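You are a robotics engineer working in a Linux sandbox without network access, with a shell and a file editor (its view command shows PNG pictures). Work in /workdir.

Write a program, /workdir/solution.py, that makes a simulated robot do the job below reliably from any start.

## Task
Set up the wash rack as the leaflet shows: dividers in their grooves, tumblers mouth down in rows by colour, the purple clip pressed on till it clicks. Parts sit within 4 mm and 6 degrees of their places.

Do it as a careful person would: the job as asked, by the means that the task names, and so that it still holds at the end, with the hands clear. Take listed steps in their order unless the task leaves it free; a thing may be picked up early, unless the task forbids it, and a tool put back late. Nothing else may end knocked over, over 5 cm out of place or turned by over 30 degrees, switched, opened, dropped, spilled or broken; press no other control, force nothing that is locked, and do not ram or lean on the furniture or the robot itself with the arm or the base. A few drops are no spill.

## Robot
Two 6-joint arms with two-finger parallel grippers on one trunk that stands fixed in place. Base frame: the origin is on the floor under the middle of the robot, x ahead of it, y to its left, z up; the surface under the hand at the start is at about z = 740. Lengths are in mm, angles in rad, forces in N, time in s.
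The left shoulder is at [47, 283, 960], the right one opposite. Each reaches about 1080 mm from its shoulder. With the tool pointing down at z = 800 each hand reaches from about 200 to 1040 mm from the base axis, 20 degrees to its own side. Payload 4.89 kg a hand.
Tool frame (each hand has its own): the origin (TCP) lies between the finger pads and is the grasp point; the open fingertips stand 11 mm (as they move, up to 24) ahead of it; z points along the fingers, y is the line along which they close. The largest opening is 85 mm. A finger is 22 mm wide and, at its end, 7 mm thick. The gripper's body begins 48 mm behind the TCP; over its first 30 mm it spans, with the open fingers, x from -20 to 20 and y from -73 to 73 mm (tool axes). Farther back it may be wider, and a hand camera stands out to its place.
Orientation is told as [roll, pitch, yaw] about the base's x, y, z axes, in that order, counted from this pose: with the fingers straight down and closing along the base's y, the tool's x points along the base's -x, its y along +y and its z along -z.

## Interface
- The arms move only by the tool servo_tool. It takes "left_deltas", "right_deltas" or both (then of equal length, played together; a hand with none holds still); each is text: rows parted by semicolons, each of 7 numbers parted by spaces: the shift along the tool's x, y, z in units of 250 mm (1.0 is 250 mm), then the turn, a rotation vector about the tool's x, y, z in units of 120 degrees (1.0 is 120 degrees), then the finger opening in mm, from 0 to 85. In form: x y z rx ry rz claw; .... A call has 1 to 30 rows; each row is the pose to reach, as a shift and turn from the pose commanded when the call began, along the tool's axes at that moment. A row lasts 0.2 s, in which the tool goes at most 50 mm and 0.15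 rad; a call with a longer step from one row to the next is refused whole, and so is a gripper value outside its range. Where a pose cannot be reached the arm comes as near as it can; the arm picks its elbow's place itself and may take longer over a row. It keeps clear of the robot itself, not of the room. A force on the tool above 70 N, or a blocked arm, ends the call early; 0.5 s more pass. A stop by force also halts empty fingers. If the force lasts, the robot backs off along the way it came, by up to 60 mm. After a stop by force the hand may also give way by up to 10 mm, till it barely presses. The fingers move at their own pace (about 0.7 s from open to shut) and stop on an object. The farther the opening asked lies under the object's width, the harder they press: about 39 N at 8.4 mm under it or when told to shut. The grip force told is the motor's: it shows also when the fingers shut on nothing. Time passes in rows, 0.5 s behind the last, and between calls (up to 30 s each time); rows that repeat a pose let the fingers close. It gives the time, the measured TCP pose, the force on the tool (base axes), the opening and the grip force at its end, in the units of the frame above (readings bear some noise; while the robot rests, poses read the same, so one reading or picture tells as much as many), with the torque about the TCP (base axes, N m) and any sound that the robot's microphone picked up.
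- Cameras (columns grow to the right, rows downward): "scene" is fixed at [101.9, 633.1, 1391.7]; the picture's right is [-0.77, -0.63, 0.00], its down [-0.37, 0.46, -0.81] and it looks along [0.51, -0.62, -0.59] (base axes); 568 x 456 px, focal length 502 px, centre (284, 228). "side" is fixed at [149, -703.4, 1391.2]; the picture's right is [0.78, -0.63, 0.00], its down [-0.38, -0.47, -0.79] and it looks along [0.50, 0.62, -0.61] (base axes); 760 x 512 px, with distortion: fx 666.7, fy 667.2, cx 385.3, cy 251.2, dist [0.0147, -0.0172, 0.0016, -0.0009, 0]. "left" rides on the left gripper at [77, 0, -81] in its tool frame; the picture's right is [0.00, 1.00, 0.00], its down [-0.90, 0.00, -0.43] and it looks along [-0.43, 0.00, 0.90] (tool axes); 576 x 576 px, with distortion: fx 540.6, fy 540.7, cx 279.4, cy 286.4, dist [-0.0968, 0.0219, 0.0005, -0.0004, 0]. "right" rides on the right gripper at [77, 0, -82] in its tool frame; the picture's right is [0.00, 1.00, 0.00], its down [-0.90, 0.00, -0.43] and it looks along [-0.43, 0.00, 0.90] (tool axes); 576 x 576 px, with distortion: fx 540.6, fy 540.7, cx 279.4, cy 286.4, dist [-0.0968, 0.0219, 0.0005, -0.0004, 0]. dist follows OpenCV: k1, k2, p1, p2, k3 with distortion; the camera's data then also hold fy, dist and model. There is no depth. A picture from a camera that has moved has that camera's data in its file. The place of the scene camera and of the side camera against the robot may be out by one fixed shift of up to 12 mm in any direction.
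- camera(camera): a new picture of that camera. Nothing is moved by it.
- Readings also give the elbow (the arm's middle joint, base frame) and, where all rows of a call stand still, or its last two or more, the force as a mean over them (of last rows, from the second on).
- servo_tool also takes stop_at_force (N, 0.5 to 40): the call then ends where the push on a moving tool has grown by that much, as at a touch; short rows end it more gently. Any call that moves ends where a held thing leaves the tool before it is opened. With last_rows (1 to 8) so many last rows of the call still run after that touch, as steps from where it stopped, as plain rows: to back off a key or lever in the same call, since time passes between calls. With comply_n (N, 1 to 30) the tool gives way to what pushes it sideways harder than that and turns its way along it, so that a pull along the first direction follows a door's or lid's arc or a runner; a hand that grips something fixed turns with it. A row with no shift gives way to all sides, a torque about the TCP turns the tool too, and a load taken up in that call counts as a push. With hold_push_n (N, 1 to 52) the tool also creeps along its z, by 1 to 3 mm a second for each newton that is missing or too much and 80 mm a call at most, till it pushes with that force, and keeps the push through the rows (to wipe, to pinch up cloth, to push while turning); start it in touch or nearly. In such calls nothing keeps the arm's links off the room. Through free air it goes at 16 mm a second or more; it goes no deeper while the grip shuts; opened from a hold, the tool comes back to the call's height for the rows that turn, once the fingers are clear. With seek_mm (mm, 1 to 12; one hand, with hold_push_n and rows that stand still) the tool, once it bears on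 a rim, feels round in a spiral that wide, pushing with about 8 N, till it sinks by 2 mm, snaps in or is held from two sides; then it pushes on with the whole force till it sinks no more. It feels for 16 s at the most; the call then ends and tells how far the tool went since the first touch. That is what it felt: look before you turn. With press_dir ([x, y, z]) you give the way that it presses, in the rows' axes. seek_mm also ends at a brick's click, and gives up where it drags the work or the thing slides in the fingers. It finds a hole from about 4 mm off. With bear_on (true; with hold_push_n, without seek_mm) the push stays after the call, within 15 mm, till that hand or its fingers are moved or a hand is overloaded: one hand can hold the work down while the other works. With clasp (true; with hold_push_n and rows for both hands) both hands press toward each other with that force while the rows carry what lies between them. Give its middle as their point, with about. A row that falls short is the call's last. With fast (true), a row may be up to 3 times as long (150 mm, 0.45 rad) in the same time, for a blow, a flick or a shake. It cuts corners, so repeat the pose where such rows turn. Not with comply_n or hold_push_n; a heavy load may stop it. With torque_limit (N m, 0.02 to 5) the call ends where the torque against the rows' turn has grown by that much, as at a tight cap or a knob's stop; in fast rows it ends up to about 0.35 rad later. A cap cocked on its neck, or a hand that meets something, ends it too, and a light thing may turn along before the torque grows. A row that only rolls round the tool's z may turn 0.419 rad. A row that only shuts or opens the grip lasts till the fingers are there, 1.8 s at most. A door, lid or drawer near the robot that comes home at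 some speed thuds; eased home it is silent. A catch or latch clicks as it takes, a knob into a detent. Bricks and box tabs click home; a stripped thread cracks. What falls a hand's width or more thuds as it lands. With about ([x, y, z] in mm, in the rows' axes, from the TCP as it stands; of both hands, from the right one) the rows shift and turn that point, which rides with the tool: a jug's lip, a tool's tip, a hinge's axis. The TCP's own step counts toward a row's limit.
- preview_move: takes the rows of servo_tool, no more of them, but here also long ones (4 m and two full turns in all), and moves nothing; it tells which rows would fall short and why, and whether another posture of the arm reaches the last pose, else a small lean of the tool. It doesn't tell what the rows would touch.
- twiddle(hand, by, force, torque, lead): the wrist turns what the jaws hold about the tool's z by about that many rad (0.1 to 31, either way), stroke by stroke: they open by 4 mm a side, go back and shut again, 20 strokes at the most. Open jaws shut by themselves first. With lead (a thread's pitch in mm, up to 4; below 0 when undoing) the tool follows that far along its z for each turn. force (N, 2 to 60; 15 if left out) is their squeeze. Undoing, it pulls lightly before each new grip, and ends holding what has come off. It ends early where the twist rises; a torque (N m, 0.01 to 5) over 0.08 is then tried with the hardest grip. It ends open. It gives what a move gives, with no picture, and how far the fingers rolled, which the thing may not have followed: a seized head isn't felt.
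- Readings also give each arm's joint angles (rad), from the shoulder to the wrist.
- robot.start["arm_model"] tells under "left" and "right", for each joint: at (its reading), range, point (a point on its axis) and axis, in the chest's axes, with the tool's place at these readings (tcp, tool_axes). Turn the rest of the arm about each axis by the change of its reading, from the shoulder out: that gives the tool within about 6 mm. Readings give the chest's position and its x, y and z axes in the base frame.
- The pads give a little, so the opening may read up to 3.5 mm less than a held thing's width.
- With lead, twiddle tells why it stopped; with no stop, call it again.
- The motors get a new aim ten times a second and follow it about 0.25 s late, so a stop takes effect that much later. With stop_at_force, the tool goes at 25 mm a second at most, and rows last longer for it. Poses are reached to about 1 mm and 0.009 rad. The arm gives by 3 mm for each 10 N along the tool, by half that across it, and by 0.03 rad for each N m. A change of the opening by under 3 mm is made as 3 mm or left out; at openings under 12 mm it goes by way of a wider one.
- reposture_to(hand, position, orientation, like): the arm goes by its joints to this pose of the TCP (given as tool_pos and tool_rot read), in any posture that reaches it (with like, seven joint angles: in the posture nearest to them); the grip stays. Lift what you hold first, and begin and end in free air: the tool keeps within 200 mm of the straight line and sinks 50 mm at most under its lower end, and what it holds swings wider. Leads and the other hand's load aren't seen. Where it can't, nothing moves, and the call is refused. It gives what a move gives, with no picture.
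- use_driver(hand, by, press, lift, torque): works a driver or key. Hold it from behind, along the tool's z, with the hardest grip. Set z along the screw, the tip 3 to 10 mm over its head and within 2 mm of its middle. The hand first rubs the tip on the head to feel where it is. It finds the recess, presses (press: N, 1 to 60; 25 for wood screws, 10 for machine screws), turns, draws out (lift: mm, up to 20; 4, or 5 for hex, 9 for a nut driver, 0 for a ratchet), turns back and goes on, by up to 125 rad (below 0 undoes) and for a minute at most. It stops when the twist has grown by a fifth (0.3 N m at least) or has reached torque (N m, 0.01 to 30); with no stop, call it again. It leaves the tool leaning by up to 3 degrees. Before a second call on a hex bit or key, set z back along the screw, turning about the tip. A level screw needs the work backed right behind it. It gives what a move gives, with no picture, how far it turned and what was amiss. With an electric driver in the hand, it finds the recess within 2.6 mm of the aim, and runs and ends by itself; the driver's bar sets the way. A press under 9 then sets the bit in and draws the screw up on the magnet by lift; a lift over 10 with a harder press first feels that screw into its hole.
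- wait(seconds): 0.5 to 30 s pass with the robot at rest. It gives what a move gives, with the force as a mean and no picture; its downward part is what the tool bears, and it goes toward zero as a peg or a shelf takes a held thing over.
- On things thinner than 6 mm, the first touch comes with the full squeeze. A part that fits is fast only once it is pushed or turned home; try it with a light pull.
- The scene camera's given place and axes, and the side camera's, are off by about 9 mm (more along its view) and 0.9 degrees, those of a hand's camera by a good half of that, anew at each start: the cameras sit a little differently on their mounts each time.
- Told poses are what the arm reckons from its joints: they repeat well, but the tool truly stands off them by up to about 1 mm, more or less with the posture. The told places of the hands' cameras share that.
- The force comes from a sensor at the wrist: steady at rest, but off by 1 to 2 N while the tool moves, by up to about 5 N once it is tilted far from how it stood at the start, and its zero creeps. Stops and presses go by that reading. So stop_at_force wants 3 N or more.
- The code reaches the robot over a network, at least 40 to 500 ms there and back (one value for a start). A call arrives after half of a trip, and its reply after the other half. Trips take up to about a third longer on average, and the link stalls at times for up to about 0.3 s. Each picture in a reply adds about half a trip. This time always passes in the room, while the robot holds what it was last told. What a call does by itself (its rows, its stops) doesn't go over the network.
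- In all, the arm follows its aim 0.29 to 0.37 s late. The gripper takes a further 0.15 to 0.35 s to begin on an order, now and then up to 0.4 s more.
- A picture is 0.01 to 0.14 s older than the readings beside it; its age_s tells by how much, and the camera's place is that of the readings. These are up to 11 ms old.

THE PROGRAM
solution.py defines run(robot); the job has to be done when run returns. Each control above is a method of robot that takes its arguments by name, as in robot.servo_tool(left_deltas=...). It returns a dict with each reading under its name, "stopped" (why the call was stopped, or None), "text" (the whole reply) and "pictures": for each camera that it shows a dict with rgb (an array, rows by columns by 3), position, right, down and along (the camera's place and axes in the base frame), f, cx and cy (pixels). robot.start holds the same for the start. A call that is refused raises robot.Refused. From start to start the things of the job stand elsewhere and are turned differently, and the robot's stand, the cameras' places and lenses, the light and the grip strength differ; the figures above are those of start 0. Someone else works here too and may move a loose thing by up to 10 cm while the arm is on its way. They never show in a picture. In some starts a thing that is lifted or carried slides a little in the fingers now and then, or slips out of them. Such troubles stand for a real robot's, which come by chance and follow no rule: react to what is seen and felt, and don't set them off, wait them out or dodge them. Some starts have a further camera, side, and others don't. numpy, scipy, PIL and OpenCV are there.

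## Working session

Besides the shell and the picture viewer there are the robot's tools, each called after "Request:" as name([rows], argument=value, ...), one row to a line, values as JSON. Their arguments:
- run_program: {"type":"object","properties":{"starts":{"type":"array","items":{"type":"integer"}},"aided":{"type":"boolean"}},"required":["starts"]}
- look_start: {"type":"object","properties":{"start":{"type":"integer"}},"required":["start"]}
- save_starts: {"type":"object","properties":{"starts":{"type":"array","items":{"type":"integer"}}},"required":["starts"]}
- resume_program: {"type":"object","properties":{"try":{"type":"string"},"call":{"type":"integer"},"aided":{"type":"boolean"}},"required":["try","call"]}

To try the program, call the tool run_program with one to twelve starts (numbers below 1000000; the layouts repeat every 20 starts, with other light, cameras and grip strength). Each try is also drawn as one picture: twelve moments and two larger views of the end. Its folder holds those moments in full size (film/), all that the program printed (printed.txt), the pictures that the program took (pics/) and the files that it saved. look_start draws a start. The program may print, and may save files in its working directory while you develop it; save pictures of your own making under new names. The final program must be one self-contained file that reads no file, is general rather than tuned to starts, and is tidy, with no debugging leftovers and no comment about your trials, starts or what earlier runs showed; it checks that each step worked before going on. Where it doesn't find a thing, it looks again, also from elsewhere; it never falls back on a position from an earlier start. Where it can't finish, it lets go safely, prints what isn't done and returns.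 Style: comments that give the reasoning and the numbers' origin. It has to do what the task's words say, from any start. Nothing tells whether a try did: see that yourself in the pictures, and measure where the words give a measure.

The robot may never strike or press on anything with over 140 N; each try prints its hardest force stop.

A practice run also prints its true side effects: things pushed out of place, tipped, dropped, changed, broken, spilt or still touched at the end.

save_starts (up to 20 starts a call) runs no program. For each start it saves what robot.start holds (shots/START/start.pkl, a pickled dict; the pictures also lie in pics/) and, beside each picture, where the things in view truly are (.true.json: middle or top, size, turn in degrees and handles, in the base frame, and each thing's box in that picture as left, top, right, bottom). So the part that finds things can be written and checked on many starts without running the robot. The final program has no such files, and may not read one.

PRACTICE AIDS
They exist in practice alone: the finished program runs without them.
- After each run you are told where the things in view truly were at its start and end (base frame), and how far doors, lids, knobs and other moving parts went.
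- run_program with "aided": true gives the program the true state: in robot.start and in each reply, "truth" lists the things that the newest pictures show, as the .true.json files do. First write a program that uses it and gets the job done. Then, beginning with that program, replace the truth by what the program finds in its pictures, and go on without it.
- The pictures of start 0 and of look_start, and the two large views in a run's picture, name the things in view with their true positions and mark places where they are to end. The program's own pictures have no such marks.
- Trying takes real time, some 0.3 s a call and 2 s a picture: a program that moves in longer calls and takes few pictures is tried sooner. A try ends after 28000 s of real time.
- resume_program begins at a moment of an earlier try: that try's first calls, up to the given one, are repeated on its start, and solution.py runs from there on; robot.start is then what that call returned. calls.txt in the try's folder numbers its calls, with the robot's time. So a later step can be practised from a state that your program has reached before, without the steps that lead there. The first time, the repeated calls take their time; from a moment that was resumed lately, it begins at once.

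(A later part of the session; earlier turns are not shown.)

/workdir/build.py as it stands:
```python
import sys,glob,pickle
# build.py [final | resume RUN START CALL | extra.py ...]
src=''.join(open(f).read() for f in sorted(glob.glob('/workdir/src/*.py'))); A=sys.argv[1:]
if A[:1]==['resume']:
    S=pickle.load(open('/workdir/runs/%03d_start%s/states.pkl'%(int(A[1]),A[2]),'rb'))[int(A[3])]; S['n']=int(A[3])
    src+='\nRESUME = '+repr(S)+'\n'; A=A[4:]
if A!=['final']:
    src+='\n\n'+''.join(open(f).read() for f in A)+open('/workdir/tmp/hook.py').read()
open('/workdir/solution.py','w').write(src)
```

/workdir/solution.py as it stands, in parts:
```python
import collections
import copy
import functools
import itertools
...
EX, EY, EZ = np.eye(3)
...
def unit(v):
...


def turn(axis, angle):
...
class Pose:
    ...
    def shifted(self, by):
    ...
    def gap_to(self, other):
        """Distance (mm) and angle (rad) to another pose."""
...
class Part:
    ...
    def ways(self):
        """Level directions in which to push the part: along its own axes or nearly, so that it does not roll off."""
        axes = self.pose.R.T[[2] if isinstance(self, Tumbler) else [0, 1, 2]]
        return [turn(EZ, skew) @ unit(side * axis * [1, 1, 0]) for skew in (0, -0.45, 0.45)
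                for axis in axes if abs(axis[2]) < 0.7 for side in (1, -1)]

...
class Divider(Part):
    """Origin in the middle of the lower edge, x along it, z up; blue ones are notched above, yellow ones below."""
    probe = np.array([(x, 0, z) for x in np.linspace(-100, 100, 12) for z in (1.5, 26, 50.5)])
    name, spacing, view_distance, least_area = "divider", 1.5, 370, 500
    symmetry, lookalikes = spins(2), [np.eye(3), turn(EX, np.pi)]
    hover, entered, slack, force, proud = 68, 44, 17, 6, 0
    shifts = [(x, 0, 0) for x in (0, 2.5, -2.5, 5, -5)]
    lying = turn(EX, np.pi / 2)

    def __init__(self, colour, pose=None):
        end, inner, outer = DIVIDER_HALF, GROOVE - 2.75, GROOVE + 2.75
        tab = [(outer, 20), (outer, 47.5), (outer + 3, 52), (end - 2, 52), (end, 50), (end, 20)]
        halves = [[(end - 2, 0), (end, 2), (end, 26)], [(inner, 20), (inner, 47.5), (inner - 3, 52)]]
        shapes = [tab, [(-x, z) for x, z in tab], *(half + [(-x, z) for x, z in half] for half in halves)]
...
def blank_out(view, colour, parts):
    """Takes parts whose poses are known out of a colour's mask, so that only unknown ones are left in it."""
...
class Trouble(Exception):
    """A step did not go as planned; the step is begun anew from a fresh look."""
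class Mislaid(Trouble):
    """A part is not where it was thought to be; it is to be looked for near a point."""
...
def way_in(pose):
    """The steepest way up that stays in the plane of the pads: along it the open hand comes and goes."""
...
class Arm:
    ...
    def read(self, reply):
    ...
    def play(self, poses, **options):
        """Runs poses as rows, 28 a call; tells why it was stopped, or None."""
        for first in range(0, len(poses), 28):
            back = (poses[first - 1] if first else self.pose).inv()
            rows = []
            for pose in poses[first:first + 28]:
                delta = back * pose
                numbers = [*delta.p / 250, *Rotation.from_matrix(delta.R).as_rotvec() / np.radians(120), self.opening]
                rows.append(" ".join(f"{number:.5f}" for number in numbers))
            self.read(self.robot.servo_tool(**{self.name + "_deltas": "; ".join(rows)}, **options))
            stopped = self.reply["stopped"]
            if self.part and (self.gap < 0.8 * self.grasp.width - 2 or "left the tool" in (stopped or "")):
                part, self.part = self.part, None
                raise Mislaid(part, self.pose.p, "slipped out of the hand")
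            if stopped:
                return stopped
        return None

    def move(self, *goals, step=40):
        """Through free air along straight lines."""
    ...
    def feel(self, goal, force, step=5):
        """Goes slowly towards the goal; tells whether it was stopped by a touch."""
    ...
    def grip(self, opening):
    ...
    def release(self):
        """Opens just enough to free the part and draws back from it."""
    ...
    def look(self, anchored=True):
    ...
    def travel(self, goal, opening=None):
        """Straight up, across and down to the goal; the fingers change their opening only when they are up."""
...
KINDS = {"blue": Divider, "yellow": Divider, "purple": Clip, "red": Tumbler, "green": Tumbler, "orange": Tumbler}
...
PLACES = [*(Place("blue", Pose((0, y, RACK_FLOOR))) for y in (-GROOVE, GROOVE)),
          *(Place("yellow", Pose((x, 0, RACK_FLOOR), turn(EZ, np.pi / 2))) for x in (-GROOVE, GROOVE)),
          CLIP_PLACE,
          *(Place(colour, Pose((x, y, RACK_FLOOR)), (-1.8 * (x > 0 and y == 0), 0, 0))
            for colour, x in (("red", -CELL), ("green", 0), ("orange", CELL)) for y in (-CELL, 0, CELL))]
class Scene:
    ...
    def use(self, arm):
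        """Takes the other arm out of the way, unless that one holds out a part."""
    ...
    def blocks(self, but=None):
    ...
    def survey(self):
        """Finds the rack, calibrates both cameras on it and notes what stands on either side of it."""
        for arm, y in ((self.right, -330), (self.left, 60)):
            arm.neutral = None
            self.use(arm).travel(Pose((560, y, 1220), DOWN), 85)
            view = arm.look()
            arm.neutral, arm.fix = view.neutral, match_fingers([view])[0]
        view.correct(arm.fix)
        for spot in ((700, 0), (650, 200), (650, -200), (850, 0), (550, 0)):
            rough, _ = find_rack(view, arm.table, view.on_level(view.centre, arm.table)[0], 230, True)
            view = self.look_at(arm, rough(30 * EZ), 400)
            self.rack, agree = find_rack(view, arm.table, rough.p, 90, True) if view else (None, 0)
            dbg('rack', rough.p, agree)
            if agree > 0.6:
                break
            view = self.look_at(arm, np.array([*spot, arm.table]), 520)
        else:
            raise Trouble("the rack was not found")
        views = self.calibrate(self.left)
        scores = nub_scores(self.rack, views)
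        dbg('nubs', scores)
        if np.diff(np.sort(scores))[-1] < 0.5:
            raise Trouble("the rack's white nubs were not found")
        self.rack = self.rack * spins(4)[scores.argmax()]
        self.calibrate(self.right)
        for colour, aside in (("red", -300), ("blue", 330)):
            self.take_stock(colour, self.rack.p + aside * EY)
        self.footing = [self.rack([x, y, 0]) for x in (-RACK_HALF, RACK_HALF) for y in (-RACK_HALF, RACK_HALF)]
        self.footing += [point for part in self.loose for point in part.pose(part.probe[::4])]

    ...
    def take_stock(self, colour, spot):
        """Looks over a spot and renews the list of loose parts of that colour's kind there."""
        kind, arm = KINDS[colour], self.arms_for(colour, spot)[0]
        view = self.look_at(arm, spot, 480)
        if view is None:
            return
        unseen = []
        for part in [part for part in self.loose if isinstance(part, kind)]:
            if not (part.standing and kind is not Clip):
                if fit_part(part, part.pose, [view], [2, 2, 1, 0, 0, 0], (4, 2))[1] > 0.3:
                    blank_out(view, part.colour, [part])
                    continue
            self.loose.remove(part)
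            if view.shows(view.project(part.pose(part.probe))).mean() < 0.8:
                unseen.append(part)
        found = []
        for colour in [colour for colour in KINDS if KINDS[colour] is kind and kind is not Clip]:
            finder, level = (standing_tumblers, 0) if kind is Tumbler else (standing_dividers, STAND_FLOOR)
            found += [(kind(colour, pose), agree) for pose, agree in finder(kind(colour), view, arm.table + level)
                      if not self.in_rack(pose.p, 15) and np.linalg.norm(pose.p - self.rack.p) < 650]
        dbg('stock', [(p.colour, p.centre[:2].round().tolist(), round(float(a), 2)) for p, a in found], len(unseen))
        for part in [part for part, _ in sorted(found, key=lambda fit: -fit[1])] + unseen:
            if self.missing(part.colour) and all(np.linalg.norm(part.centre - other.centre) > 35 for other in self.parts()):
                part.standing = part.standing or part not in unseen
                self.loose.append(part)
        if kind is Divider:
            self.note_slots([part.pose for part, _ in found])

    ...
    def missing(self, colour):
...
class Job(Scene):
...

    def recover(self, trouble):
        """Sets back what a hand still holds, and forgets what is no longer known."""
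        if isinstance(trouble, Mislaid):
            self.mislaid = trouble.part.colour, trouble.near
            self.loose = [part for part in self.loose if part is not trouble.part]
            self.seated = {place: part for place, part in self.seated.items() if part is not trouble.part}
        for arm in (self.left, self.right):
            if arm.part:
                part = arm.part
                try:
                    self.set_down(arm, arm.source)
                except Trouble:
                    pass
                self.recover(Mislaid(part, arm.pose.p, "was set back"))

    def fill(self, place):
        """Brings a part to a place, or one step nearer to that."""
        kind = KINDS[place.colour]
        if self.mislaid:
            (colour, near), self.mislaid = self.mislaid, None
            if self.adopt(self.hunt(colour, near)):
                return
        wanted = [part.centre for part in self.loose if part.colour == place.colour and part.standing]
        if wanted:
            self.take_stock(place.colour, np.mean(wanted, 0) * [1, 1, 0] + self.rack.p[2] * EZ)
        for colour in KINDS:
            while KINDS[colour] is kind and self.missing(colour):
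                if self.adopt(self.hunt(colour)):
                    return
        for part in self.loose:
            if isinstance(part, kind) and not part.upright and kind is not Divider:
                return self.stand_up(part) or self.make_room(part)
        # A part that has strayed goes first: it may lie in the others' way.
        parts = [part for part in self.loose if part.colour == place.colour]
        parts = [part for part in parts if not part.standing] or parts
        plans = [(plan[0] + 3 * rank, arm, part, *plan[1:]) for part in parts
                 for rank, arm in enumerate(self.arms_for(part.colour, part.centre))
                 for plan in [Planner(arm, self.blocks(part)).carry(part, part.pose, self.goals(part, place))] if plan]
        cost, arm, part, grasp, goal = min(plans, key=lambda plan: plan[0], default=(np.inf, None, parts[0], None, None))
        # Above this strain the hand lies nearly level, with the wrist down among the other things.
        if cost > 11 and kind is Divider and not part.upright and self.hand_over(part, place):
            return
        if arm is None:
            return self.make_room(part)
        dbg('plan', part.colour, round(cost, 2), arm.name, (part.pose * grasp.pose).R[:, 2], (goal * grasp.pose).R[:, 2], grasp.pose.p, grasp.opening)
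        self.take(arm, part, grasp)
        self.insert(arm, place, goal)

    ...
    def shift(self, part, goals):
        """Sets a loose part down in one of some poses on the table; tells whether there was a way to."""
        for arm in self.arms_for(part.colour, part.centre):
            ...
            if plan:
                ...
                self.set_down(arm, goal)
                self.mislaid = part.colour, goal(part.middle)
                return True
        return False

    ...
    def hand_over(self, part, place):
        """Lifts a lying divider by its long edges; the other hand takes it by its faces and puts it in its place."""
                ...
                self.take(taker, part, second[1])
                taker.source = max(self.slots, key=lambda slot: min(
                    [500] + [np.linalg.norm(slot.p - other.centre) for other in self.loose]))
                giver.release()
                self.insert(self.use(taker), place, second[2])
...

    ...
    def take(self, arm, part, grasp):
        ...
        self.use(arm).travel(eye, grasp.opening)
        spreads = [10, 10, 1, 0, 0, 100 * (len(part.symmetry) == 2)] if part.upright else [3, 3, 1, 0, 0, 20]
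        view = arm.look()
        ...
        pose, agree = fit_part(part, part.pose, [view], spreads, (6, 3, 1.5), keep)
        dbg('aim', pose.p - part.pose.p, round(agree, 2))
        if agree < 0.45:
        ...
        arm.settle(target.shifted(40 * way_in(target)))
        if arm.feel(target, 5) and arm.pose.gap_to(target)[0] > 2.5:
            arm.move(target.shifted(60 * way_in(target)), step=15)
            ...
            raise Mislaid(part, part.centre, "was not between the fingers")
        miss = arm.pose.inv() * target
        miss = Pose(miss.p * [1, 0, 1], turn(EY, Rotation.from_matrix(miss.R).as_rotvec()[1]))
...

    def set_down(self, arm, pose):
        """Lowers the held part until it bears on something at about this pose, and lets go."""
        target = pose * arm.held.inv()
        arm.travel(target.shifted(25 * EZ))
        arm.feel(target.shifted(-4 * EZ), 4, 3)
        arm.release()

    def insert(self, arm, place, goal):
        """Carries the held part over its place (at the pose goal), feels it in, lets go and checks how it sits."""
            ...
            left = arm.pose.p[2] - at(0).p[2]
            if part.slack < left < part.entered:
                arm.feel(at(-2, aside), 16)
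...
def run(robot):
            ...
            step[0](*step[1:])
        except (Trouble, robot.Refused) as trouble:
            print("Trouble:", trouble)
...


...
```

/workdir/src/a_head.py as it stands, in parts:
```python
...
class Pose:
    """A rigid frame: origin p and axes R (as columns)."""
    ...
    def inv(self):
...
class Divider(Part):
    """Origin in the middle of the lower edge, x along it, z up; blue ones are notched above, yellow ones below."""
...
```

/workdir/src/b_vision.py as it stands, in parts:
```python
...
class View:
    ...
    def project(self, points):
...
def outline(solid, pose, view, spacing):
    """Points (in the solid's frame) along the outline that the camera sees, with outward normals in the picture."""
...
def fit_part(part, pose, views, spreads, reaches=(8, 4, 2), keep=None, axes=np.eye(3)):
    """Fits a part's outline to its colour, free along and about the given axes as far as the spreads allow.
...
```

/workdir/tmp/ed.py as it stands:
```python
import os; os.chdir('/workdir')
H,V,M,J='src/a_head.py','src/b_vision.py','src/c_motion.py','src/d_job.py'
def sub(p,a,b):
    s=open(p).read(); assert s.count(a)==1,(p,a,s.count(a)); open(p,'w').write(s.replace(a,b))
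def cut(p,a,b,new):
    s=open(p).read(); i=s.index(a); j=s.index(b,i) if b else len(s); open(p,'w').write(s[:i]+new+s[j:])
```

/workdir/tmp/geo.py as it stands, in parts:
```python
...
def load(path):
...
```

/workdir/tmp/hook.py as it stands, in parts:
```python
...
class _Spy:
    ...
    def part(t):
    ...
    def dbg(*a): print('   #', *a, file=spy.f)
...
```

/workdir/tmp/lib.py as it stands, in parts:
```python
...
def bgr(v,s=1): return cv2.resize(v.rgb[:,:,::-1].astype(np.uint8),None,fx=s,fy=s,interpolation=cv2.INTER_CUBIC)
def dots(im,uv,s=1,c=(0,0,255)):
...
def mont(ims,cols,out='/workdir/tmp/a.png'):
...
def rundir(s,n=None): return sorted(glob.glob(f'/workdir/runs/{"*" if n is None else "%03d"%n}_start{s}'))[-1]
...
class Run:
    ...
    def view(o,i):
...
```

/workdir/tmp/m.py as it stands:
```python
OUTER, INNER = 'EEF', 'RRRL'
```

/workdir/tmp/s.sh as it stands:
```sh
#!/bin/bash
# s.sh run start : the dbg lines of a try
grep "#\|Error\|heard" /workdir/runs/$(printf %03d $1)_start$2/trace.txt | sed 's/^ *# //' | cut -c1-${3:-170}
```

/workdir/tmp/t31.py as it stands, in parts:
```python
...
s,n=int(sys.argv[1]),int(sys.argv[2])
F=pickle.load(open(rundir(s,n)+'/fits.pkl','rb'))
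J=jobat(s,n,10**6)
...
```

```bash
cd /workdir/tmp && cat > t40.py <<'E'
from lib import *
ims=[]
for s in (2,3,5,7,8,10,11,12,13,14,15):
    R=Run(s,21); F=pickle.load(open(rundir(s,21)+'/fits.pkl','rb'))
    for f in F:
        P=Pose(*f[3])
        if f[2] in('blue','yellow') and f[1]==1 and P.p[2]>900:
            v=R.view(f[0]); part=Divider(f[2],P)
            q,a=fit_part(part,P,[v],[.3,5,.3,30,0,80],(6,3,1.5),None,P.R)
            o=P.inv()*q; old=P.inv()*Pose(*f[4])
            print(s,f[0],f[2],'old',old(part.middle)-part.middle,round(f[5],2),'new',o(part.middle)-part.middle,np.degrees(Rotation.from_matrix(o.R).as_rotvec()),round(a,2), 'eye',P.inv()(v.pose.p))
            im=bgr(v); dots(im,v.project(q(outline(part.solid,q,v,3)[0])),1,(255,255,255)); cv2.putText(im,f'{s} {f[0]} {a:.2f}',(5,30),0,1,(0,0,255),2)
            if s in (2,3,7,13): ims.append(cv2.resize(im,(400,400)))
mont(ims,4)
E
python t40.py
```

```text
2 21 blue old [-2.41  1.93  0.  ] 0.78 new [-0.01  2.86  0.02] [ 2.08 -0.   -0.24] 0.82 eye [-83.13   0.95 180.75]
3 21 blue old [ 1.35 -2.56  2.4 ] 0.15 new [-0.   -3.86 -0.  ] [-1.55  0.    4.36] 0.15 eye [-92.4    0.72 186.64]
3 28 blue old [-1.21  3.13 -3.97] 0.65 new [0.   3.08 0.01] [ 0.56 -0.   -0.21] 0.59 eye [-92.72  -0.25 184.7 ]
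3 48 yellow old [-1.08  0.83 -0.1 ] 0.93 new [0.   0.73 0.  ] [-0.35  0.    0.09] 0.92 eye [-78.32  -0.34 185.  ]
5 21 blue old [ 1.01  1.23 -1.22] 0.5 new [0.11 1.15 0.  ] [-0.16 -0.   -0.13] 0.57 eye [-127.62   -3.46  192.23]
7 26 blue old [-1.01  0.82 -1.08] 0.75 new [-0.09  0.86 -0.03] [-0.05  0.   -0.06] 0.73 eye [-79.5    6.36 180.12]
7 40 blue old [-0.9   0.82 -1.38] 0.71 new [-0.07  0.87 -0.05] [ 0.01 -0.   -0.31] 0.67 eye [-101.23    5.39  158.24]
7 51 yellow old [-2.72 -0.19  0.41] 0.35 new [-0.25  0.8  -0.05] [ 2.39 -0.   -0.29] 0.69 eye [-26.22   6.9  180.94]
7 58 yellow old [-2.5   0.49  2.11] 0.36 new [-0.01  1.09 -0.06] [2.02 0.   0.07] 0.69 eye [-24.64   4.1  180.26]
7 71 yellow old [-0.16 -0.31 -0.83] 0.9 new [-0.   -0.33 -0.02] [-0.11 -0.   -2.18] 0.91 eye [-102.04    5.78  157.94]
8 21 blue old [ 0.68  2.2  -0.86] 0.67 new [-0.09  2.98 -0.  ] [2.24 0.   0.16] 0.68 eye [-126.71    0.6   187.78]
8 55 yellow old [-0.43  1.74 -0.7 ] 0.88 new [-0.    2.5   0.01] [1.55 0.   0.26] 0.9 eye [-72.64   0.11 187.01]
10 26 blue old [-2.65  0.61  0.08] 0.86 new [-0.03  0.53  0.  ] [-0.33 -0.   -0.1 ] 0.87 eye [-78.95  -0.61 183.55]
11 21 blue old [ 0.2   0.79 -0.89] 0.61 new [0.05 1.3  0.01] [ 1.57 -0.   -0.1 ] 0.57 eye [-131.97   -5.39  188.71]
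11 41 yellow old [-1.5   0.87 -2.27] 0.76 new [-0.04  0.84 -0.01] [ 0.49 -0.   -0.03] 0.79 eye [-75.35  -5.43 189.69]
12 27 blue old [0.39 0.74 0.15] 0.81 new [0.17 0.68 0.02] [-0.23  0.    0.14] 0.8 eye [-98.95  -0.98 198.28]
12 37 blue old [0.07 0.78 0.21] 0.88 new [-0.    0.77  0.02] [-0.11 -0.   -0.5 ] 0.88 eye [-83.08  -1.2  197.9 ]
12 48 yellow old [-3.15 -0.48 -1.5 ] 0.87 new [-0.03 -0.69 -0.04] [ 0.96 -0.   -3.74] 0.9 eye [-81.93  -0.25 197.95]
12 58 yellow old [ 0.24 -0.01  0.59] 0.93 new [ 0.03 -0.11  0.04] [-0.3  -0.    0.21] 0.94 eye [-82.3   -1.53 198.69]
13 21 blue old [ 1.78 -5.56  3.88] 0.94 new [ 0.06 -5.51  0.02] [-0.09 -0.   -4.35] 0.97 eye [-76.26  -1.14 192.29]
14 32 blue old [-1.14 -1.64  0.34] 0.73 new [ 0.   -0.67  0.  ] [-2.23 -0.   -0.08] 0.66 eye [-91.06  -3.26 189.28]
14 42 blue old [-0.53 -0.18 -1.38] 0.82 new [-0.04 -0.2  -0.01] [ 0.46 -0.   -0.16] 0.83 eye [-88.71  -3.4  189.18]
14 53 yellow old [ 0.56 -0.38 -0.07] 0.9 new [ 0.   -0.38  0.01] [ 0.11 -0.   -0.08] 0.9 eye [-74.71  -2.95 190.73]
15 21 blue old [ 0.55  2.2  -1.28] 0.8 new [ 0.02  2.1  -0.02] [-0.42  0.   -0.33] 0.81 eye [-129.59    1.95  194.83]
15 43 blue old [ 0.97  1.72 -0.66] 0.76 new [0.11 1.86 0.03] [ 0.49  0.   -0.09] 0.76 eye [-129.34    3.05  195.82]
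15 87 yellow old [ 0.86  1.93 -0.56] 0.71 new [-0.04  2.13 -0.02] [ 0.83 -0.    1.3 ] 0.71 eye [-59.69   2.9  195.13]
15 106 yellow old [ 1.31  2.05 -1.91] 0.45 new [-0.01  1.96 -0.01] [-0.37  0.    1.16] 0.45 eye [-59.33   3.51 195.39]
```

View /workdir/tmp/a.png

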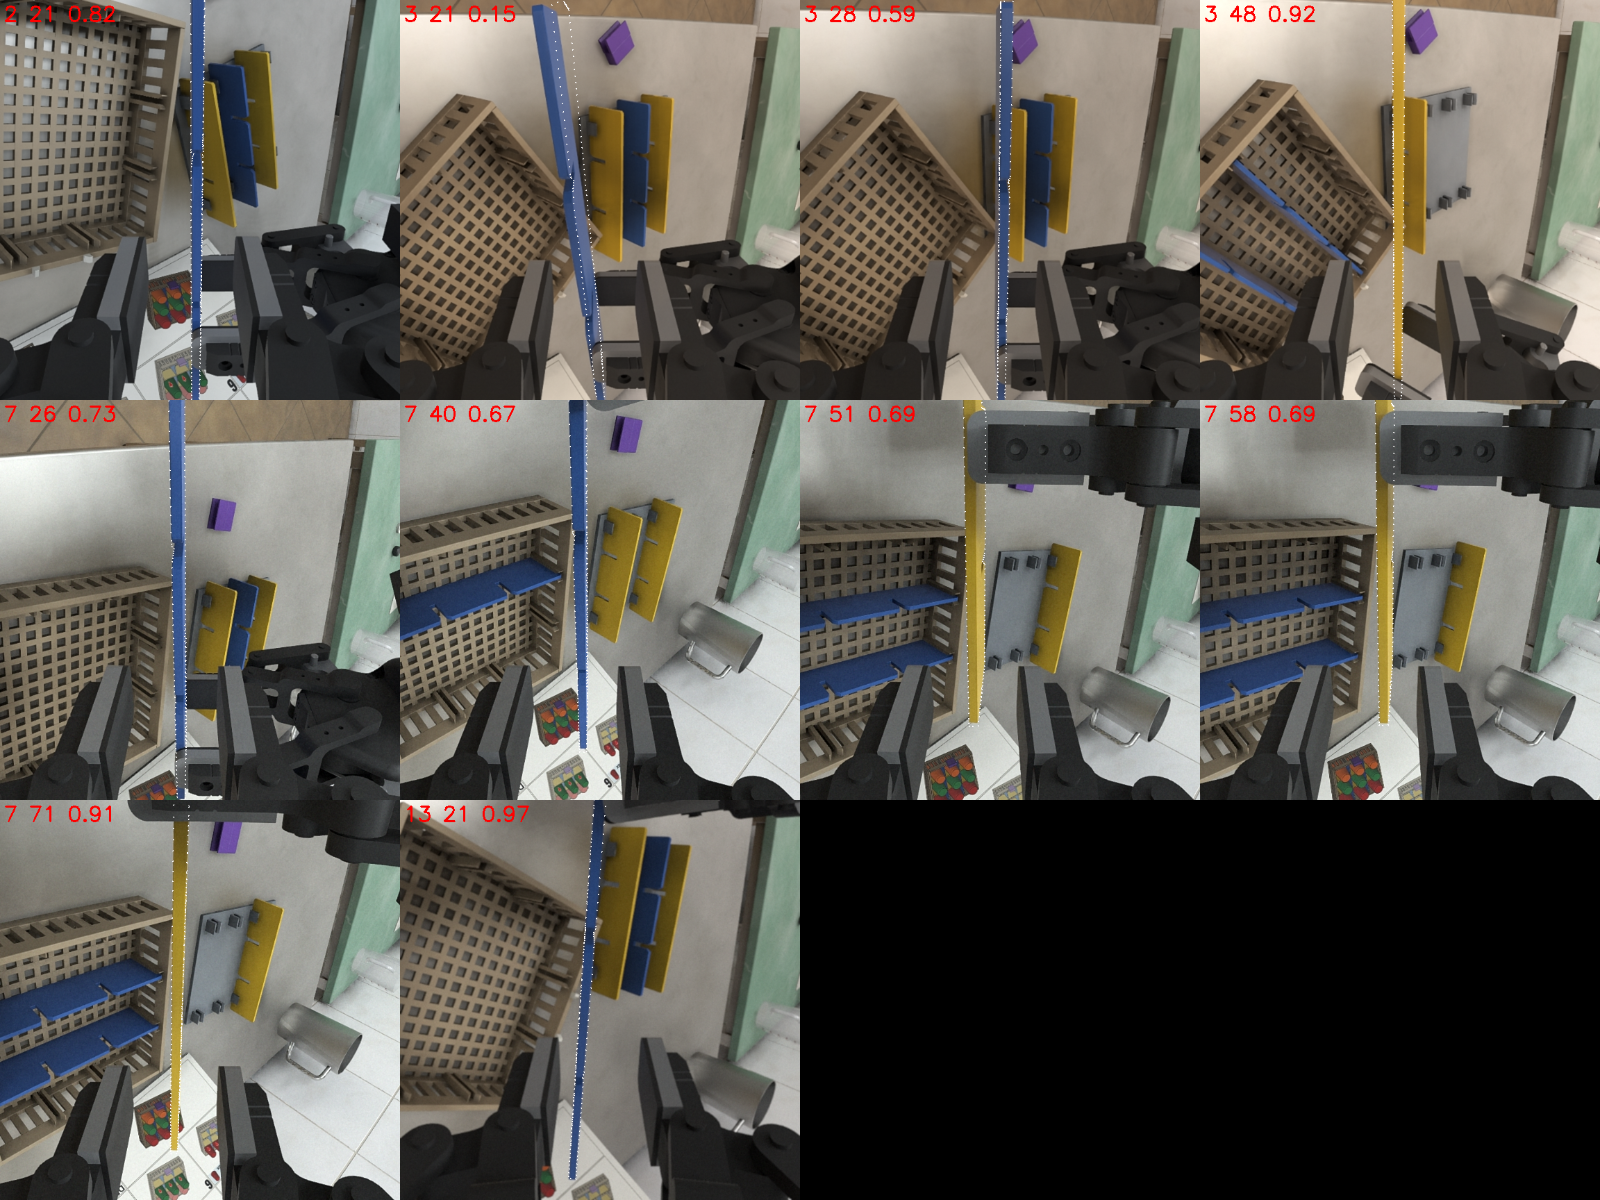

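```bash
cd /workdir && rm -rf tmp/src_bak_021 && cp -r src tmp/src_bak_021 && python - <<'E'
import sys; sys.path.insert(0,'/workdir/tmp')
from ed import *
# a
cut(J,'    def recover(self, trouble):','    def fill(self, place):','''    def forget(self, part, near):
        """Takes a part off the lists; it will be looked for near a point."""
        self.mislaid = part.colour, near
        self.loose = [other for other in self.loose if other is not part]
        self.seated = {place: other for place, other in self.seated.items() if other is not part}

    def recover(self, trouble):
        """Empties the hands: a part goes back to where it came from, or failing that onto what is right below."""
        if isinstance(trouble, Mislaid):
            self.forget(trouble.part, trouble.near)
        for arm in (self.left, self.right):
            if part := arm.part:
                with contextlib.suppress(Trouble):
                    self.set_down(self.use(arm), arm.source)
                with contextlib.suppress(Trouble):
                    if arm.part:
                        arm.feel(arm.pose.shifted((arm.table - arm.pose.p[2]) * EZ), 4)
                        arm.release()
                self.forget(part, arm.pose.p)

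''')
sub(H,'import collections\n','import collections\nimport contextlib\n')
sub(J,'''                taker.source = max(self.slots, key=lambda slot: min(
                    [500] + [np.linalg.norm(slot.p - other.centre) for other in self.loose]))
''','''                taker.source = second[2]
''')
sub(J,'''        arm.travel(target.shifted(25 * EZ))
        arm.feel(target.shifted(-4 * EZ), 4, 3)
''','''        arm.travel(target.shifted(arm.part.hover * EZ))
        arm.feel(target.shifted(-4 * EZ), 4)
''')
sub(J,'''                self.mislaid = part.colour, goal(part.middle)
''','''                self.forget(part, goal(part.middle))
''')
sub(J,'''        self.loose.remove(part)
        self.mislaid = part.colour, part.centre + distance * way
''','''        self.forget(part, part.centre + distance * way)
''')
sub(M,'''            self.read(self.robot.servo_tool(**{self.name + "_deltas": "; ".join(rows)}, **options))
''','''            try:
                self.read(self.robot.servo_tool(**{self.name + "_deltas": "; ".join(rows)}, **options))
            except self.robot.Refused as refusal:
                raise Trouble(f"a move of the {self.name} hand was refused: {refusal}") from refusal
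''')
s=open(J).read().replace('except (Trouble, robot.Refused) as trouble','except Trouble as trouble'); open(J,'w').write(s)
# b
sub(J,'while KINDS[colour] is kind and self.missing(colour):','while KINDS[colour] in (kind, Clip) and self.missing(colour):')
# c, d
cut(J,'''        spreads = [10, 10, 1, 0, 0, 100 * (len(part.symmetry) == 2)] if part.upright''','''        dbg('aim',''','''        view = arm.look()
        view.blocks = self.blocks(part)
        blank_out(view, part.colour, self.seated.values())
        spreads, axes = [3, 3, 1, 0, 0, 20], np.eye(3)
        if part.upright:
            spreads = [10, 10, 1, 0, 0, 100 * (len(part.symmetry) == 2)]
        elif grasp.width < 10:
            # A divider seen edge-on shows only how far it leans or sags across its faces.
            spreads, axes = [0, 6, 0, 30, 0, 100], part.pose.R
        pose, agree = fit_part(part, part.pose, [view], spreads, (6, 3, 1.5), keep, axes)
''')
cut(J,'''        if arm.feel(target, 5) and arm.pose.gap_to(target)[0] > 2.5:''','''        miss = arm.pose.inv() * target''','''        blocked = arm.feel(target, 5) and arm.pose.gap_to(target)[0] > 2.5
        if not blocked:
            arm.grip(0)
        if blocked or abs(arm.gap - grasp.width) > 3.6:
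            arm.hindered.append(target)
            arm.grip(grasp.opening)
            arm.move(target.shifted(60 * way_in(target)), step=15)
            raise Mislaid(part, part.centre, "could not be reached round" if blocked else "was not between the fingers")
''')
# e
sub(J,'if part.slack < left < part.entered:','if 2.5 < left < part.entered:')
sub(H,'hover, entered, slack, force, proud = 68, 44, 17, 6, 0','hover, entered, slack, force, proud = 68, 44, 44, 6, 0')
# f
sub(H,'''        return [turn(EZ, skew) @ unit(side * axis * [1, 1, 0]) for skew in (0, -0.45, 0.45)
''','''        skews = (0,) if isinstance(self, Divider) else (0, -0.45, 0.45)
        return [turn(EZ, skew) @ unit(side * axis * [1, 1, 0]) for skew in skews
''')
sub(J,'''        if cost > 11 and kind is Divider and not part.upright and self.hand_over(part, place):
            return
''','''        if cost > 11 and kind is Divider and not part.upright:
            if any(self.hand_over(part, free) for free in PLACES if free.colour == part.colour and free not in self.seated):
                return
''')
E
grep -n "Refused" src/* tmp/hook.py; python build.py tmp/inj3.py tmp/m.py && python -m pyflakes solution.py | grep -v dbg | head; python -c "import ast;ast.parse(open('solution.py').read())"
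```

```text
src/c_motion.py:112:            except self.robot.Refused as refusal:
tmp/hook.py:8:        s._r = robot; s.start = dict(robot.start, arm_model={'left':{'point':[[60,420,0]]},'right':{'point':[[60,-420,0]]}}) if 'arm_model' not in robot.start else robot.start; s.Refused = robot.Refused; s.n = 0; s.last = {k: v for k, v in robot.start.items() if k not in ('pictures', 'arm_model')}; s.f = open('trace.txt', 'w'); s.k = 0
python3.13: No module named pyflakes
```

Request:
run_program(starts=[2,5,6,7,10,15,16,17,18,19,0,1])

```text
start 2: the program ran to its end; ended at 752 s after 279 calls; force stops 0; side effects: none; picture: runs/022_start2/film.png
truly, at the start (base frame, mm): 
truly, at the end (base frame, mm): 
Trouble: the blue divider was dropped for practice E
Trouble: the blue divider was dropped for practice R
Trouble: the yellow divider was dropped for practice F
Trouble: the yellow divider slipped out of the hand
Trouble: the yellow divider was dropped for practice R
Not done: purple clip, red tumbler, red tumbler, red tumbler, green tumbler, green tumbler, green tumbler, orange tumbler, orange tumbler, orange tumbler, the clip's click

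start 5: the program ran to its end; ended at 284 s after 146 calls; force stops 0; side effects: none; picture: runs/022_start5/film.png
truly, at the start (base frame, mm): 
truly, at the end (base frame, mm): 
Trouble: the blue divider was dropped for practice F
Trouble: the blue divider was dropped for practice L
Trouble: the blue divider is not where it was
Trouble: the blue divider is not where it was
Trouble: the blue divider is not where it was
Trouble: the blue divider is not where it was
Trouble: the blue divider is not where it was
Not done: blue divider, yellow divider, yellow divider, purple clip, red tumbler, red tumbler, red tumbler, green tumbler, green tumbler, green tumbler, orange tumbler, orange tumbler, orange tumbler, the clip's click

start 6: the program ran to its end; ended at 549 s after 255 calls; force stops 0; side effects: none; picture: runs/022_start6/film.png
truly, at the start (base frame, mm): 
truly, at the end (base frame, mm): 
Trouble: the blue divider was dropped for practice E
Trouble: the blue divider was dropped for practice L
Trouble: the yellow divider was dropped for practice E
Trouble: the yellow divider was dropped for practice R
Not done: purple clip, red tumbler, red tumbler, red tumbler, green tumbler, green tumbler, green tumbler, orange tumbler, orange tumbler, orange tumbler, the clip's click

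start 7: the program ran to its end; ended at 635 s after 287 calls; force stops 0; side effects: none; picture: runs/022_start7/film.png
truly, at the start (base frame, mm): 
truly, at the end (base frame, mm): 
Trouble: the blue divider was dropped for practice E
Trouble: the blue divider was dropped for practice L
Trouble: the yellow divider was dropped for practice F
Trouble: the yellow divider was dropped for practice R
Trouble: the yellow divider was not between the fingers
Trouble: the yellow divider was not between the fingers
Not done: purple clip, red tumbler, red tumbler, red tumbler, green tumbler, green tumbler, green tumbler, orange tumbler, orange tumbler, orange tumbler, the clip's click

start 10: the simulator could not run this start; take another

start 15: the simulator could not run this start; take another

start 16: the simulator could not run this start; take another

start 17: the simulator could not run this start; take another

start 18: the program ran to its end; ended at 593 s after 281 calls; force stops 0; side effects: none; picture: runs/022_start18/film.png
truly, at the start (base frame, mm): 
truly, at the end (base frame, mm): 
Trouble: the blue divider was dropped for practice F
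Trouble: the blue divider was dropped for practice L
Trouble: the blue divider does not sit in its place
Trouble: the yellow divider was dropped for practice R
Trouble: the yellow divider was dropped for practice R
Not done: purple clip, red tumbler, red tumbler, red tumbler, green tumbler, green tumbler, green tumbler, orange tumbler, orange tumbler, orange tumbler, the clip's click

start 19: the program ran to its end; ended at 500 s after 237 calls; force stops 0; side effects: none; picture: runs/022_start19/film.png
truly, at the start (base frame, mm): 
truly, at the end (base frame, mm): 
Trouble: the blue divider was dropped for practice F
Trouble: the blue divider was dropped for practice R
Trouble: the yellow divider was dropped for practice E
Trouble: the yellow divider was dropped for practice R
Not done: purple clip, red tumbler, red tumbler, red tumbler, green tumbler, green tumbler, green tumbler, orange tumbler, orange tumbler, orange tumbler, the clip's click

start 0: the program ran to its end; ended at 696 s after 302 calls; force stops 0; side effects: none; picture: runs/022_start0/film.png
truly, at the start (base frame, mm): 
truly, at the end (base frame, mm): 
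Trouble: the blue divider was dropped for practice E
Trouble: the blue divider slipped out of the hand
Trouble: the blue divider slipped out of the hand
Trouble: the blue divider was dropped for practice R
Trouble: the yellow divider was dropped for practice E
Trouble: the yellow divider was dropped for practice R
Not done: purple clip, red tumbler, red tumbler, red tumbler, green tumbler, green tumbler, green tumbler, orange tumbler, orange tumbler, orange tumbler, the clip's click

start 1: the program ran to its end; ended at 1227 s after 480 calls; force stops 0; side effects: none; picture: runs/022_start1/film.png
truly, at the start (base frame, mm): 
truly, at the end (base frame, mm): 
Trouble: the blue divider was dropped for practice E
Trouble: the blue divider was dropped for practice R
Trouble: the blue divider slipped out of the hand
Not done: blue divider, yellow divider, yellow divider, purple clip, red tumbler, red tumbler, red tumbler, green tumbler, green tumbler, green tumbler, orange tumbler, orange tumbler, orange tumbler, the clip's click
```

```bash
cd /workdir; ls runs | grep ^022; ls runs/022_start10 2>/dev/null; free -g; df -h /workdir | tail -1; du -sh runs; bash tmp/s.sh 22 5 | tail -32
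```

```text
022_start0
022_start1
022_start10
022_start15
022_start16
022_start17
022_start18
022_start19
022_start2
022_start5
022_start6
022_start7
pics
printed.txt
solution.py
trace.txt
               total        used        free      shared  buff/cache   available
Mem:               3           0           3           0           0           3
Swap:              0           0           0
/dev/vda        252G  8.1G   74G  10% /
6.6G	runs
rack 130 [-0.23  0.42  0.  ] -48.67 0.94
placed blue [-0.55 -0.58 -1.21] 0.93
stock [('blue', [653.0, 390.0], 1.0), ('yellow', [632.0, 345.0], 0.97), ('yellow', [676.0, 435.0], 0.9)] 0
plan blue 0.43 left [ 0.  0. -1.] [ 0.  0. -1.] [ 0.    0.   46.16] 28
aim [ 0.79 -0.17 -0.24] 0.91
INJECT blue L
TROUBLE the blue divider was dropped for practice L
hunt blue [656.85 361.63 739.7 ] [array([640., 357., 770.])]
locate (array([651.51, 350.8 , 768.86]), array([-0.  ,  0.53,  0.85]), array([ 0.9 , -0.45, -0.  ])) 0.933579335793358
plan blue 4.52 left [ 0.24  0.48 -0.85] [ 0.  0. -1.] [ 0.    0.   63.16] 28
aim [-0.02 -0.03 -0.02] 0.09
TROUBLE the blue divider is not where it was
hunt blue [651.51 350.8  739.7 ] [array([641., 357., 770.])]
locate (array([651.48, 350.95, 769.22]), array([ 0.  , -0.53,  0.85]), array([-0.9 ,  0.45,  0.  ])) 0.926605504587156
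plan blue 4.56 left [ 0.23  0.48 -0.85] [ 0.  0. -1.] [ 0.    0.   63.16] 28
aim [-0. -0. -0.] 0.09
TROUBLE the blue divider is not where it was
hunt blue [651.48 350.95 739.7 ] [array([641., 357., 770.])]
locate (array([651.39, 350.69, 769.2 ]), array([-0.  ,  0.53,  0.85]), array([ 0.9 , -0.45, -0.  ])) 0.9296296296296296
plan blue 4.47 left [ 0.24  0.48 -0.85] [ 0.  0. -1.] [ 0.    0.   63.16] 28
aim [-0.05 -0.1  -0.07] 0.08
TROUBLE the blue divider is not where it was
hunt blue [651.39 350.69 739.7 ] [array([641., 357., 770.])]
locate (array([651.32, 351.21, 769.51]), array([-0.01,  0.52,  0.86]), array([ 0.89, -0.45, -0.01])) 0.8412942989214176
plan blue 4.59 left [ 0.23  0.47 -0.86] [ 0.  0. -1.] [ 0.    0.   63.16] 28
aim [0. 0. 0.] 0.0
TROUBLE the blue divider is not where it was
hunt blue [651.32 351.21 739.7 ] [array([641., 357., 770.])]
locate (array([651.63, 350.81, 768.96]), array([-0.  ,  0.53,  0.85]), array([ 0.9 , -0.45, -0.  ])) 0.9244935543278084
plan blue 4.54 left [ 0.24  0.48 -0.85] [ 0.  0. -1.] [ 0.    0.   63.16] 28
aim [0.02 0.04 0.03] 0.06
TROUBLE the blue divider is not where it was
```

```bash
cd /workdir && bash tmp/s.sh 22 1 | grep -v "^rack\|^hunt" | tail -70
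```

```text
plan blue 0.42 left [ 0.  0. -1.] [ 0.  0. -1.] [ 0.    0.   46.16] 28
aim [ 0.42  0.03 -0.18] 0.84
INJECT blue E
TROUBLE the blue divider was dropped for practice E
locate (array([686.28, 418.5 , 741.54]), array([0., 1., 0.]), array([-0.84, -0.54,  0.  ])) 0.8004807692307693
stock [('blue', [762.0, 294.0], 0.98), ('yellow', [738.0, 337.0], 0.99), ('yellow', [787.0, 251.0], 0.73)] 0
push [-0.84 -0.54  0.  ] 59.99999999999999 left -1.3591050858531384 [785.59 482.22 763.43] False
locate (array([635.73, 385.86, 741.25]), array([-0.  , -1.  ,  0.01]), array([ 0.84,  0.54, -0.  ])) 0.8206565252201762
stock [('blue', [763.0, 294.0], 0.99), ('yellow', [738.0, 337.0], 1.0), ('yellow', [787.0, 251.0], 0.73)] 0
hand over left 5.039035979233114 [56.  18.8 26. ] 70.0 2.4211151800316433 [-15.     0.    46.16]
aim [-0.31  0.08 -0.44] 0.96
aim [-0.    1.03  1.04] 0.82
seat (0, 0, 0) [-0.06  0.4  -0.54]
placed blue [-0.65 -0.02  0.38] 0.85
stock [('blue', [763.0, 294.0], 0.99), ('yellow', [738.0, 337.0], 0.99), ('yellow', [787.0, 250.0], 0.68)] 0
plan blue 0.6 left [ 0.  0. -1.] [ 0.  0. -1.] [ 0.    0.   46.16] 28
aim [-0.26  0.19 -0.29] 0.87
INJECT blue R
117 248.6 servo l [760.7, 268.9, 890.5] [-0.002, 0.002, 0.572] F [0.2, 0.4, 0.9] gap 24.7 0.1  ['heard: thud']
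TROUBLE the blue divider was dropped for practice R
locate (array([761.3 , 269.21, 770.99]), array([0., 0., 1.]), array([-0.84, -0.54,  0.  ])) 0.8293333333333334
plan blue 2.29 left [ 0. -0. -1.] [ 0.  0. -1.] [ 0.    0.   46.16] 17
aim [-0.1   0.21 -0.09] 0.98
TROUBLE the blue divider slipped out of the hand
locate (array([760.81, 271.65, 758.4 ]), array([-0.  , -0.9 ,  0.43]), array([ 0.87,  0.5 , -0.  ])) 0.7859778597785978
push [-0.87 -0.5   0.  ] 150.0 left 1.9919772097652069 [858.9  332.85 790.03] False
locate (array([761.03, 271.69, 758.04]), array([-0.  , -0.9 ,  0.43]), array([ 0.87,  0.5 , -0.  ])) 0.7926267281105991
push [-0.87 -0.5   0.  ] 150.00000000000003 left 2.07078758436838 [859.11 332.9  789.67] False
locate (array([761.05, 271.6 , 758.15]), array([-0.  , -0.9 ,  0.43]), array([ 0.87,  0.5 , -0.  ])) 0.7898617511520737
push [-0.87 -0.5   0.  ] 150.0 left 2.0284654745319592 [859.14 332.8  789.78] False
locate (array([761.01, 271.46, 758.08]), array([-0.  , -0.9 ,  0.43]), array([ 0.87,  0.5 , -0.  ])) 0.7859778597785978
push [-0.87 -0.5   0.  ] 150.0 left 1.901359003466569 [857.36 331.66 789.71] False
locate (array([761.23, 271.63, 757.94]), array([0.  , 0.9 , 0.43]), array([-0.87, -0.5 ,  0.  ])) 0.7603686635944701
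push [-0.87 -0.5   0.  ] 150.0 left 1.9585188151706319 [857.59 331.82 789.57] False
locate (array([760.91, 271.49, 758.15]), array([-0.  , -0.9 ,  0.43]), array([ 0.87,  0.5 , -0.  ])) 0.7806451612903226
push [-0.87 -0.5   0.  ] 150.0 left 2.018374333157846 [859.01 332.67 789.78] False
locate (array([760.97, 271.53, 758.28]), array([-0.  , -0.9 ,  0.43]), array([ 0.87,  0.5 , -0.  ])) 0.7804428044280443
push [-0.87 -0.5   0.  ] 150.0 left 1.8701031859075399 [857.34 331.71 789.91] False
locate (array([761.07, 271.54, 758.06]), array([0.  , 0.9 , 0.43]), array([-0.87, -0.5 ,  0.  ])) 0.7841328413284133
push [-0.87 -0.5   0.  ] 150.0 left 2.0326394189440014 [859.18 332.71 789.69] False
locate (array([761.14, 271.51, 757.95]), array([-0.  , -0.9 ,  0.43]), array([ 0.87,  0.5 , -0.  ])) 0.7898617511520737
push [-0.87 -0.5   0.  ] 150.0 left 2.052875041006461 [859.24 332.71 789.58] False
locate (array([761.1 , 271.4 , 757.97]), array([-0.  , -0.9 ,  0.43]), array([ 0.87,  0.5 , -0.  ])) 0.7953917050691244
push [-0.87 -0.5   0.  ] 150.0 left 2.0344562794612924 [859.19 332.62 789.6 ] False
locate (array([761.05, 271.44, 758.03]), array([-0.  , -0.9 ,  0.43]), array([ 0.87,  0.5 , -0.  ])) 0.7841328413284133
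push [-0.87 -0.5   0.  ] 150.0 left 2.0324916792258456 [859.13 332.66 789.66] False
locate (array([760.84, 271.33, 758.11]), array([0.  , 0.9 , 0.43]), array([-0.87, -0.5 ,  0.  ])) 0.7900552486187845
push [-0.87 -0.5   0.  ] 150.0 left 2.0058197035973895 [858.94 332.52 789.74] False
locate (array([760.88, 271.56, 758.09]), array([-0.  , -0.9 ,  0.43]), array([ 0.87,  0.5 , -0.  ])) 0.7806451612903226
push [-0.87 -0.5   0.  ] 150.0 left 1.915313471810593 [857.23 331.77 789.71] False
locate (array([760.99, 271.53, 757.9 ]), array([0.  , 0.9 , 0.43]), array([-0.87, -0.5 ,  0.  ])) 0.776036866359447
push [-0.87 -0.5   0.  ] 150.0 left 1.9519160710970187 [857.33 331.77 789.53] False
locate (array([761.02, 271.65, 758.07]), array([0.  , 0.9 , 0.43]), array([-0.87, -0.5 ,  0.  ])) 0.7990783410138249
push [-0.87 -0.5   0.  ] 150.0 left 1.9326864803433748 [857.38 331.84 789.7 ] False
locate (array([761.03, 271.58, 757.93]), array([0.  , 0.9 , 0.43]), array([-0.87, -0.5 ,  0.  ])) 0.7841328413284133
push [-0.87 -0.5   0.  ] 150.0 left 2.0808651516569387 [859.11 332.81 789.56] False
locate (array([761.  , 271.51, 757.96]), array([-0.  , -0.9 ,  0.43]), array([ 0.87,  0.5 , -0.  ])) 0.7804428044280443
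push [-0.87 -0.5   0.  ] 150.0 left 1.93530457504855 [857.35 331.73 789.59] False
locate (array([760.98, 271.47, 757.97]), array([0.  , 0.9 , 0.43]), array([-0.87, -0.5 ,  0.  ])) 0.7963133640552995
push [-0.87 -0.5   0.  ] 150.0 left 2.057468735802181 [859.06 332.69 789.6 ] False
locate (array([761.02, 271.71, 758.06]), array([0.  , 0.9 , 0.43]), array([-0.87, -0.5 ,  0.  ])) 0.7887453874538746
push [-0.87 -0.5   0.  ] 150.0 left 1.944655103209257 [857.39 331.9  789.69] False
locate (array([761.09, 271.53, 757.83]), array([-0.  , -0.9 ,  0.43]), array([ 0.87,  0.5 , -0.  ])) 0.7686635944700461
push [-0.87 -0.5   0.  ] 150.0 left 2.09195887133864 [859.16 332.75 789.46] False
locate (array([760.87, 271.52, 758.15]), array([-0.  , -0.9 ,  0.43]), array([ 0.87,  0.5 , -0.  ])) 0.7870967741935484
push [-0.87 -0.5   0.  ] 149.99999999999997 left 1.8944597945231436 [857.23 331.72 789.78] False
locate (array([760.86, 271.51, 757.89]), array([-0.  , -0.9 ,  0.43]), array([ 0.87,  0.5 , -0.  ])) 0.784331797235023
push [-0.87 -0.5   0.  ] 150.0 left 1.9544671527863215 [857.21 331.72 789.52] False
locate (array([761.08, 271.46, 757.84]), array([-0.  , -0.9 ,  0.43]), array([ 0.87,  0.5 , -0.  ])) 0.784331797235023
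push [-0.87 -0.5   0.  ] 150.0 left 2.076665097595524 [859.16 332.67 789.47] False
```

```bash
cd /workdir && for s in 10 15 16 17; do echo == $s; cat runs/022_start$s/printed.txt | tail -3; tail -3 runs/022_start$s/trace.txt | cut -c1-200; ls runs/022_start$s/pics | wc -l; done; grep -n "PIC" runs/022_start5/trace.txt | tail -12 | head -7; grep -n "PIC\|push" runs/022_start1/trace.txt | sed -n 40,60p; sed -n '/push \[-0.87/,+8p' runs/022_start1/trace.txt | head -12 | cut -c1-230
```

```text
== 10
44
== 15
Trouble: the blue divider was dropped for practice F
58
== 16
22
== 17
46
163:119 PIC 42 left
167:121 PIC 43 left
173:124 PIC 44 left
176:126 PIC 45 left
178:128 PIC 46 left
180:130 PIC 47 left
184:132 PIC 48 left
164:126 PIC 38 left
168:128 PIC 39 left
178:135 PIC 40 left
181:137 PIC 41 left
183:139 PIC 42 left
185:141 PIC 43 left
187:   # push [-0.87 -0.5   0.  ] 150.0 left 1.9919772097652069 [858.9  332.85 790.03] False
197:150 PIC 44 left
200:152 PIC 45 left
202:154 PIC 46 left
204:156 PIC 47 left
206:   # push [-0.87 -0.5   0.  ] 150.00000000000003 left 2.07078758436838 [859.11 332.9  789.67] False
216:165 PIC 48 left
219:167 PIC 49 left
221:169 PIC 50 left
223:171 PIC 51 left
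225:   # push [-0.87 -0.5   0.  ] 150.0 left 2.0284654745319592 [859.14 332.8  789.78] False
235:180 PIC 52 left
238:182 PIC 53 left
240:184 PIC 54 left
242:186 PIC 55 left
   # push [-0.87 -0.5   0.  ] 150.0 left 1.9919772097652069 [858.9  332.85 790.03] False
142 305.9 servo l [859.6, 332.8, 850.8] [-0.167, -0.188, 0.536] F [-0.9, -1.3, 0.8] gap 0.0 19.6  
143 309.9 servo l [858.8, 333.0, 789.8] [-0.167, -0.188, 0.536] F [-0.9, -1.1, 0.8] gap 0.0 19.5 {'stop_at_force': 4} 
144 316.5 servo l [743.2, 265.4, 790.6] [-0.167, -0.19, 0.536] F [-1.3, -1.2, 0.4] gap 0.0 19.5 {'stop_at_force': 6} 
145 318.4 servo l [723.7, 254.0, 790.4] [-0.167, -0.19, 0.536] F [-0.7, -1.0, 0.2] gap 0.0 19.4 {'stop_at_force': 6} 
146 319.8 servo l [731.2, 258.1, 790.1] [-0.167, -0.188, 0.536] F [-0.9, -1.2, 0.3] gap 0.0 19.5  
147 321.9 servo l [731.1, 258.3, 850.1] [-0.167, -0.188, 0.536] F [-0.6, -1.2, 0.1] gap 0.0 19.5  
   = STATE 147
148 323.2 servo l [730.8, 258.6, 872.0] [-0.167, -0.188, 0.536] F [-1.0, -0.9, 0.6] gap 0.0 19.9  
   # push [-0.87 -0.5   0.  ] 150.00000000000003 left 2.07078758436838 [859.11 332.9  789.67] False
157 347.0 servo l [859.6, 332.5, 850.3] [-0.175, -0.185, 0.539] F [-1.0, -1.4, 0.7] gap 0.0 16.7  
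158 350.9 servo l [859.1, 332.8, 790.0] [-0.175, -0.187, 0.539] F [-1.3, -1.4, 0.7] gap 0.0 17.0 {'stop_at_force': 4} 
```

```bash
cd /workdir && dmesg 2>/dev/null | tail -5; ls -la --time-style=full-iso runs/022_start{10,15,16,17}/pics | grep -E "^runs|png" | awk '/^runs/{if(l)print l; print; next}{l=$7" "$9} END{print l}'; nproc; cd tmp && python f.py 5 22 44 45 46 47 && cp a.png b.png && python f.py 1 22 41 42 43
```

```text
runs/022_start10/pics:
00:00:00.000000000 053_left.png
runs/022_start15/pics:
00:00:00.000000000 081_left.png
runs/022_start16/pics:
00:00:00.000000000 020_left.png
runs/022_start17/pics:
00:00:00.000000000 054_left.png
2
```

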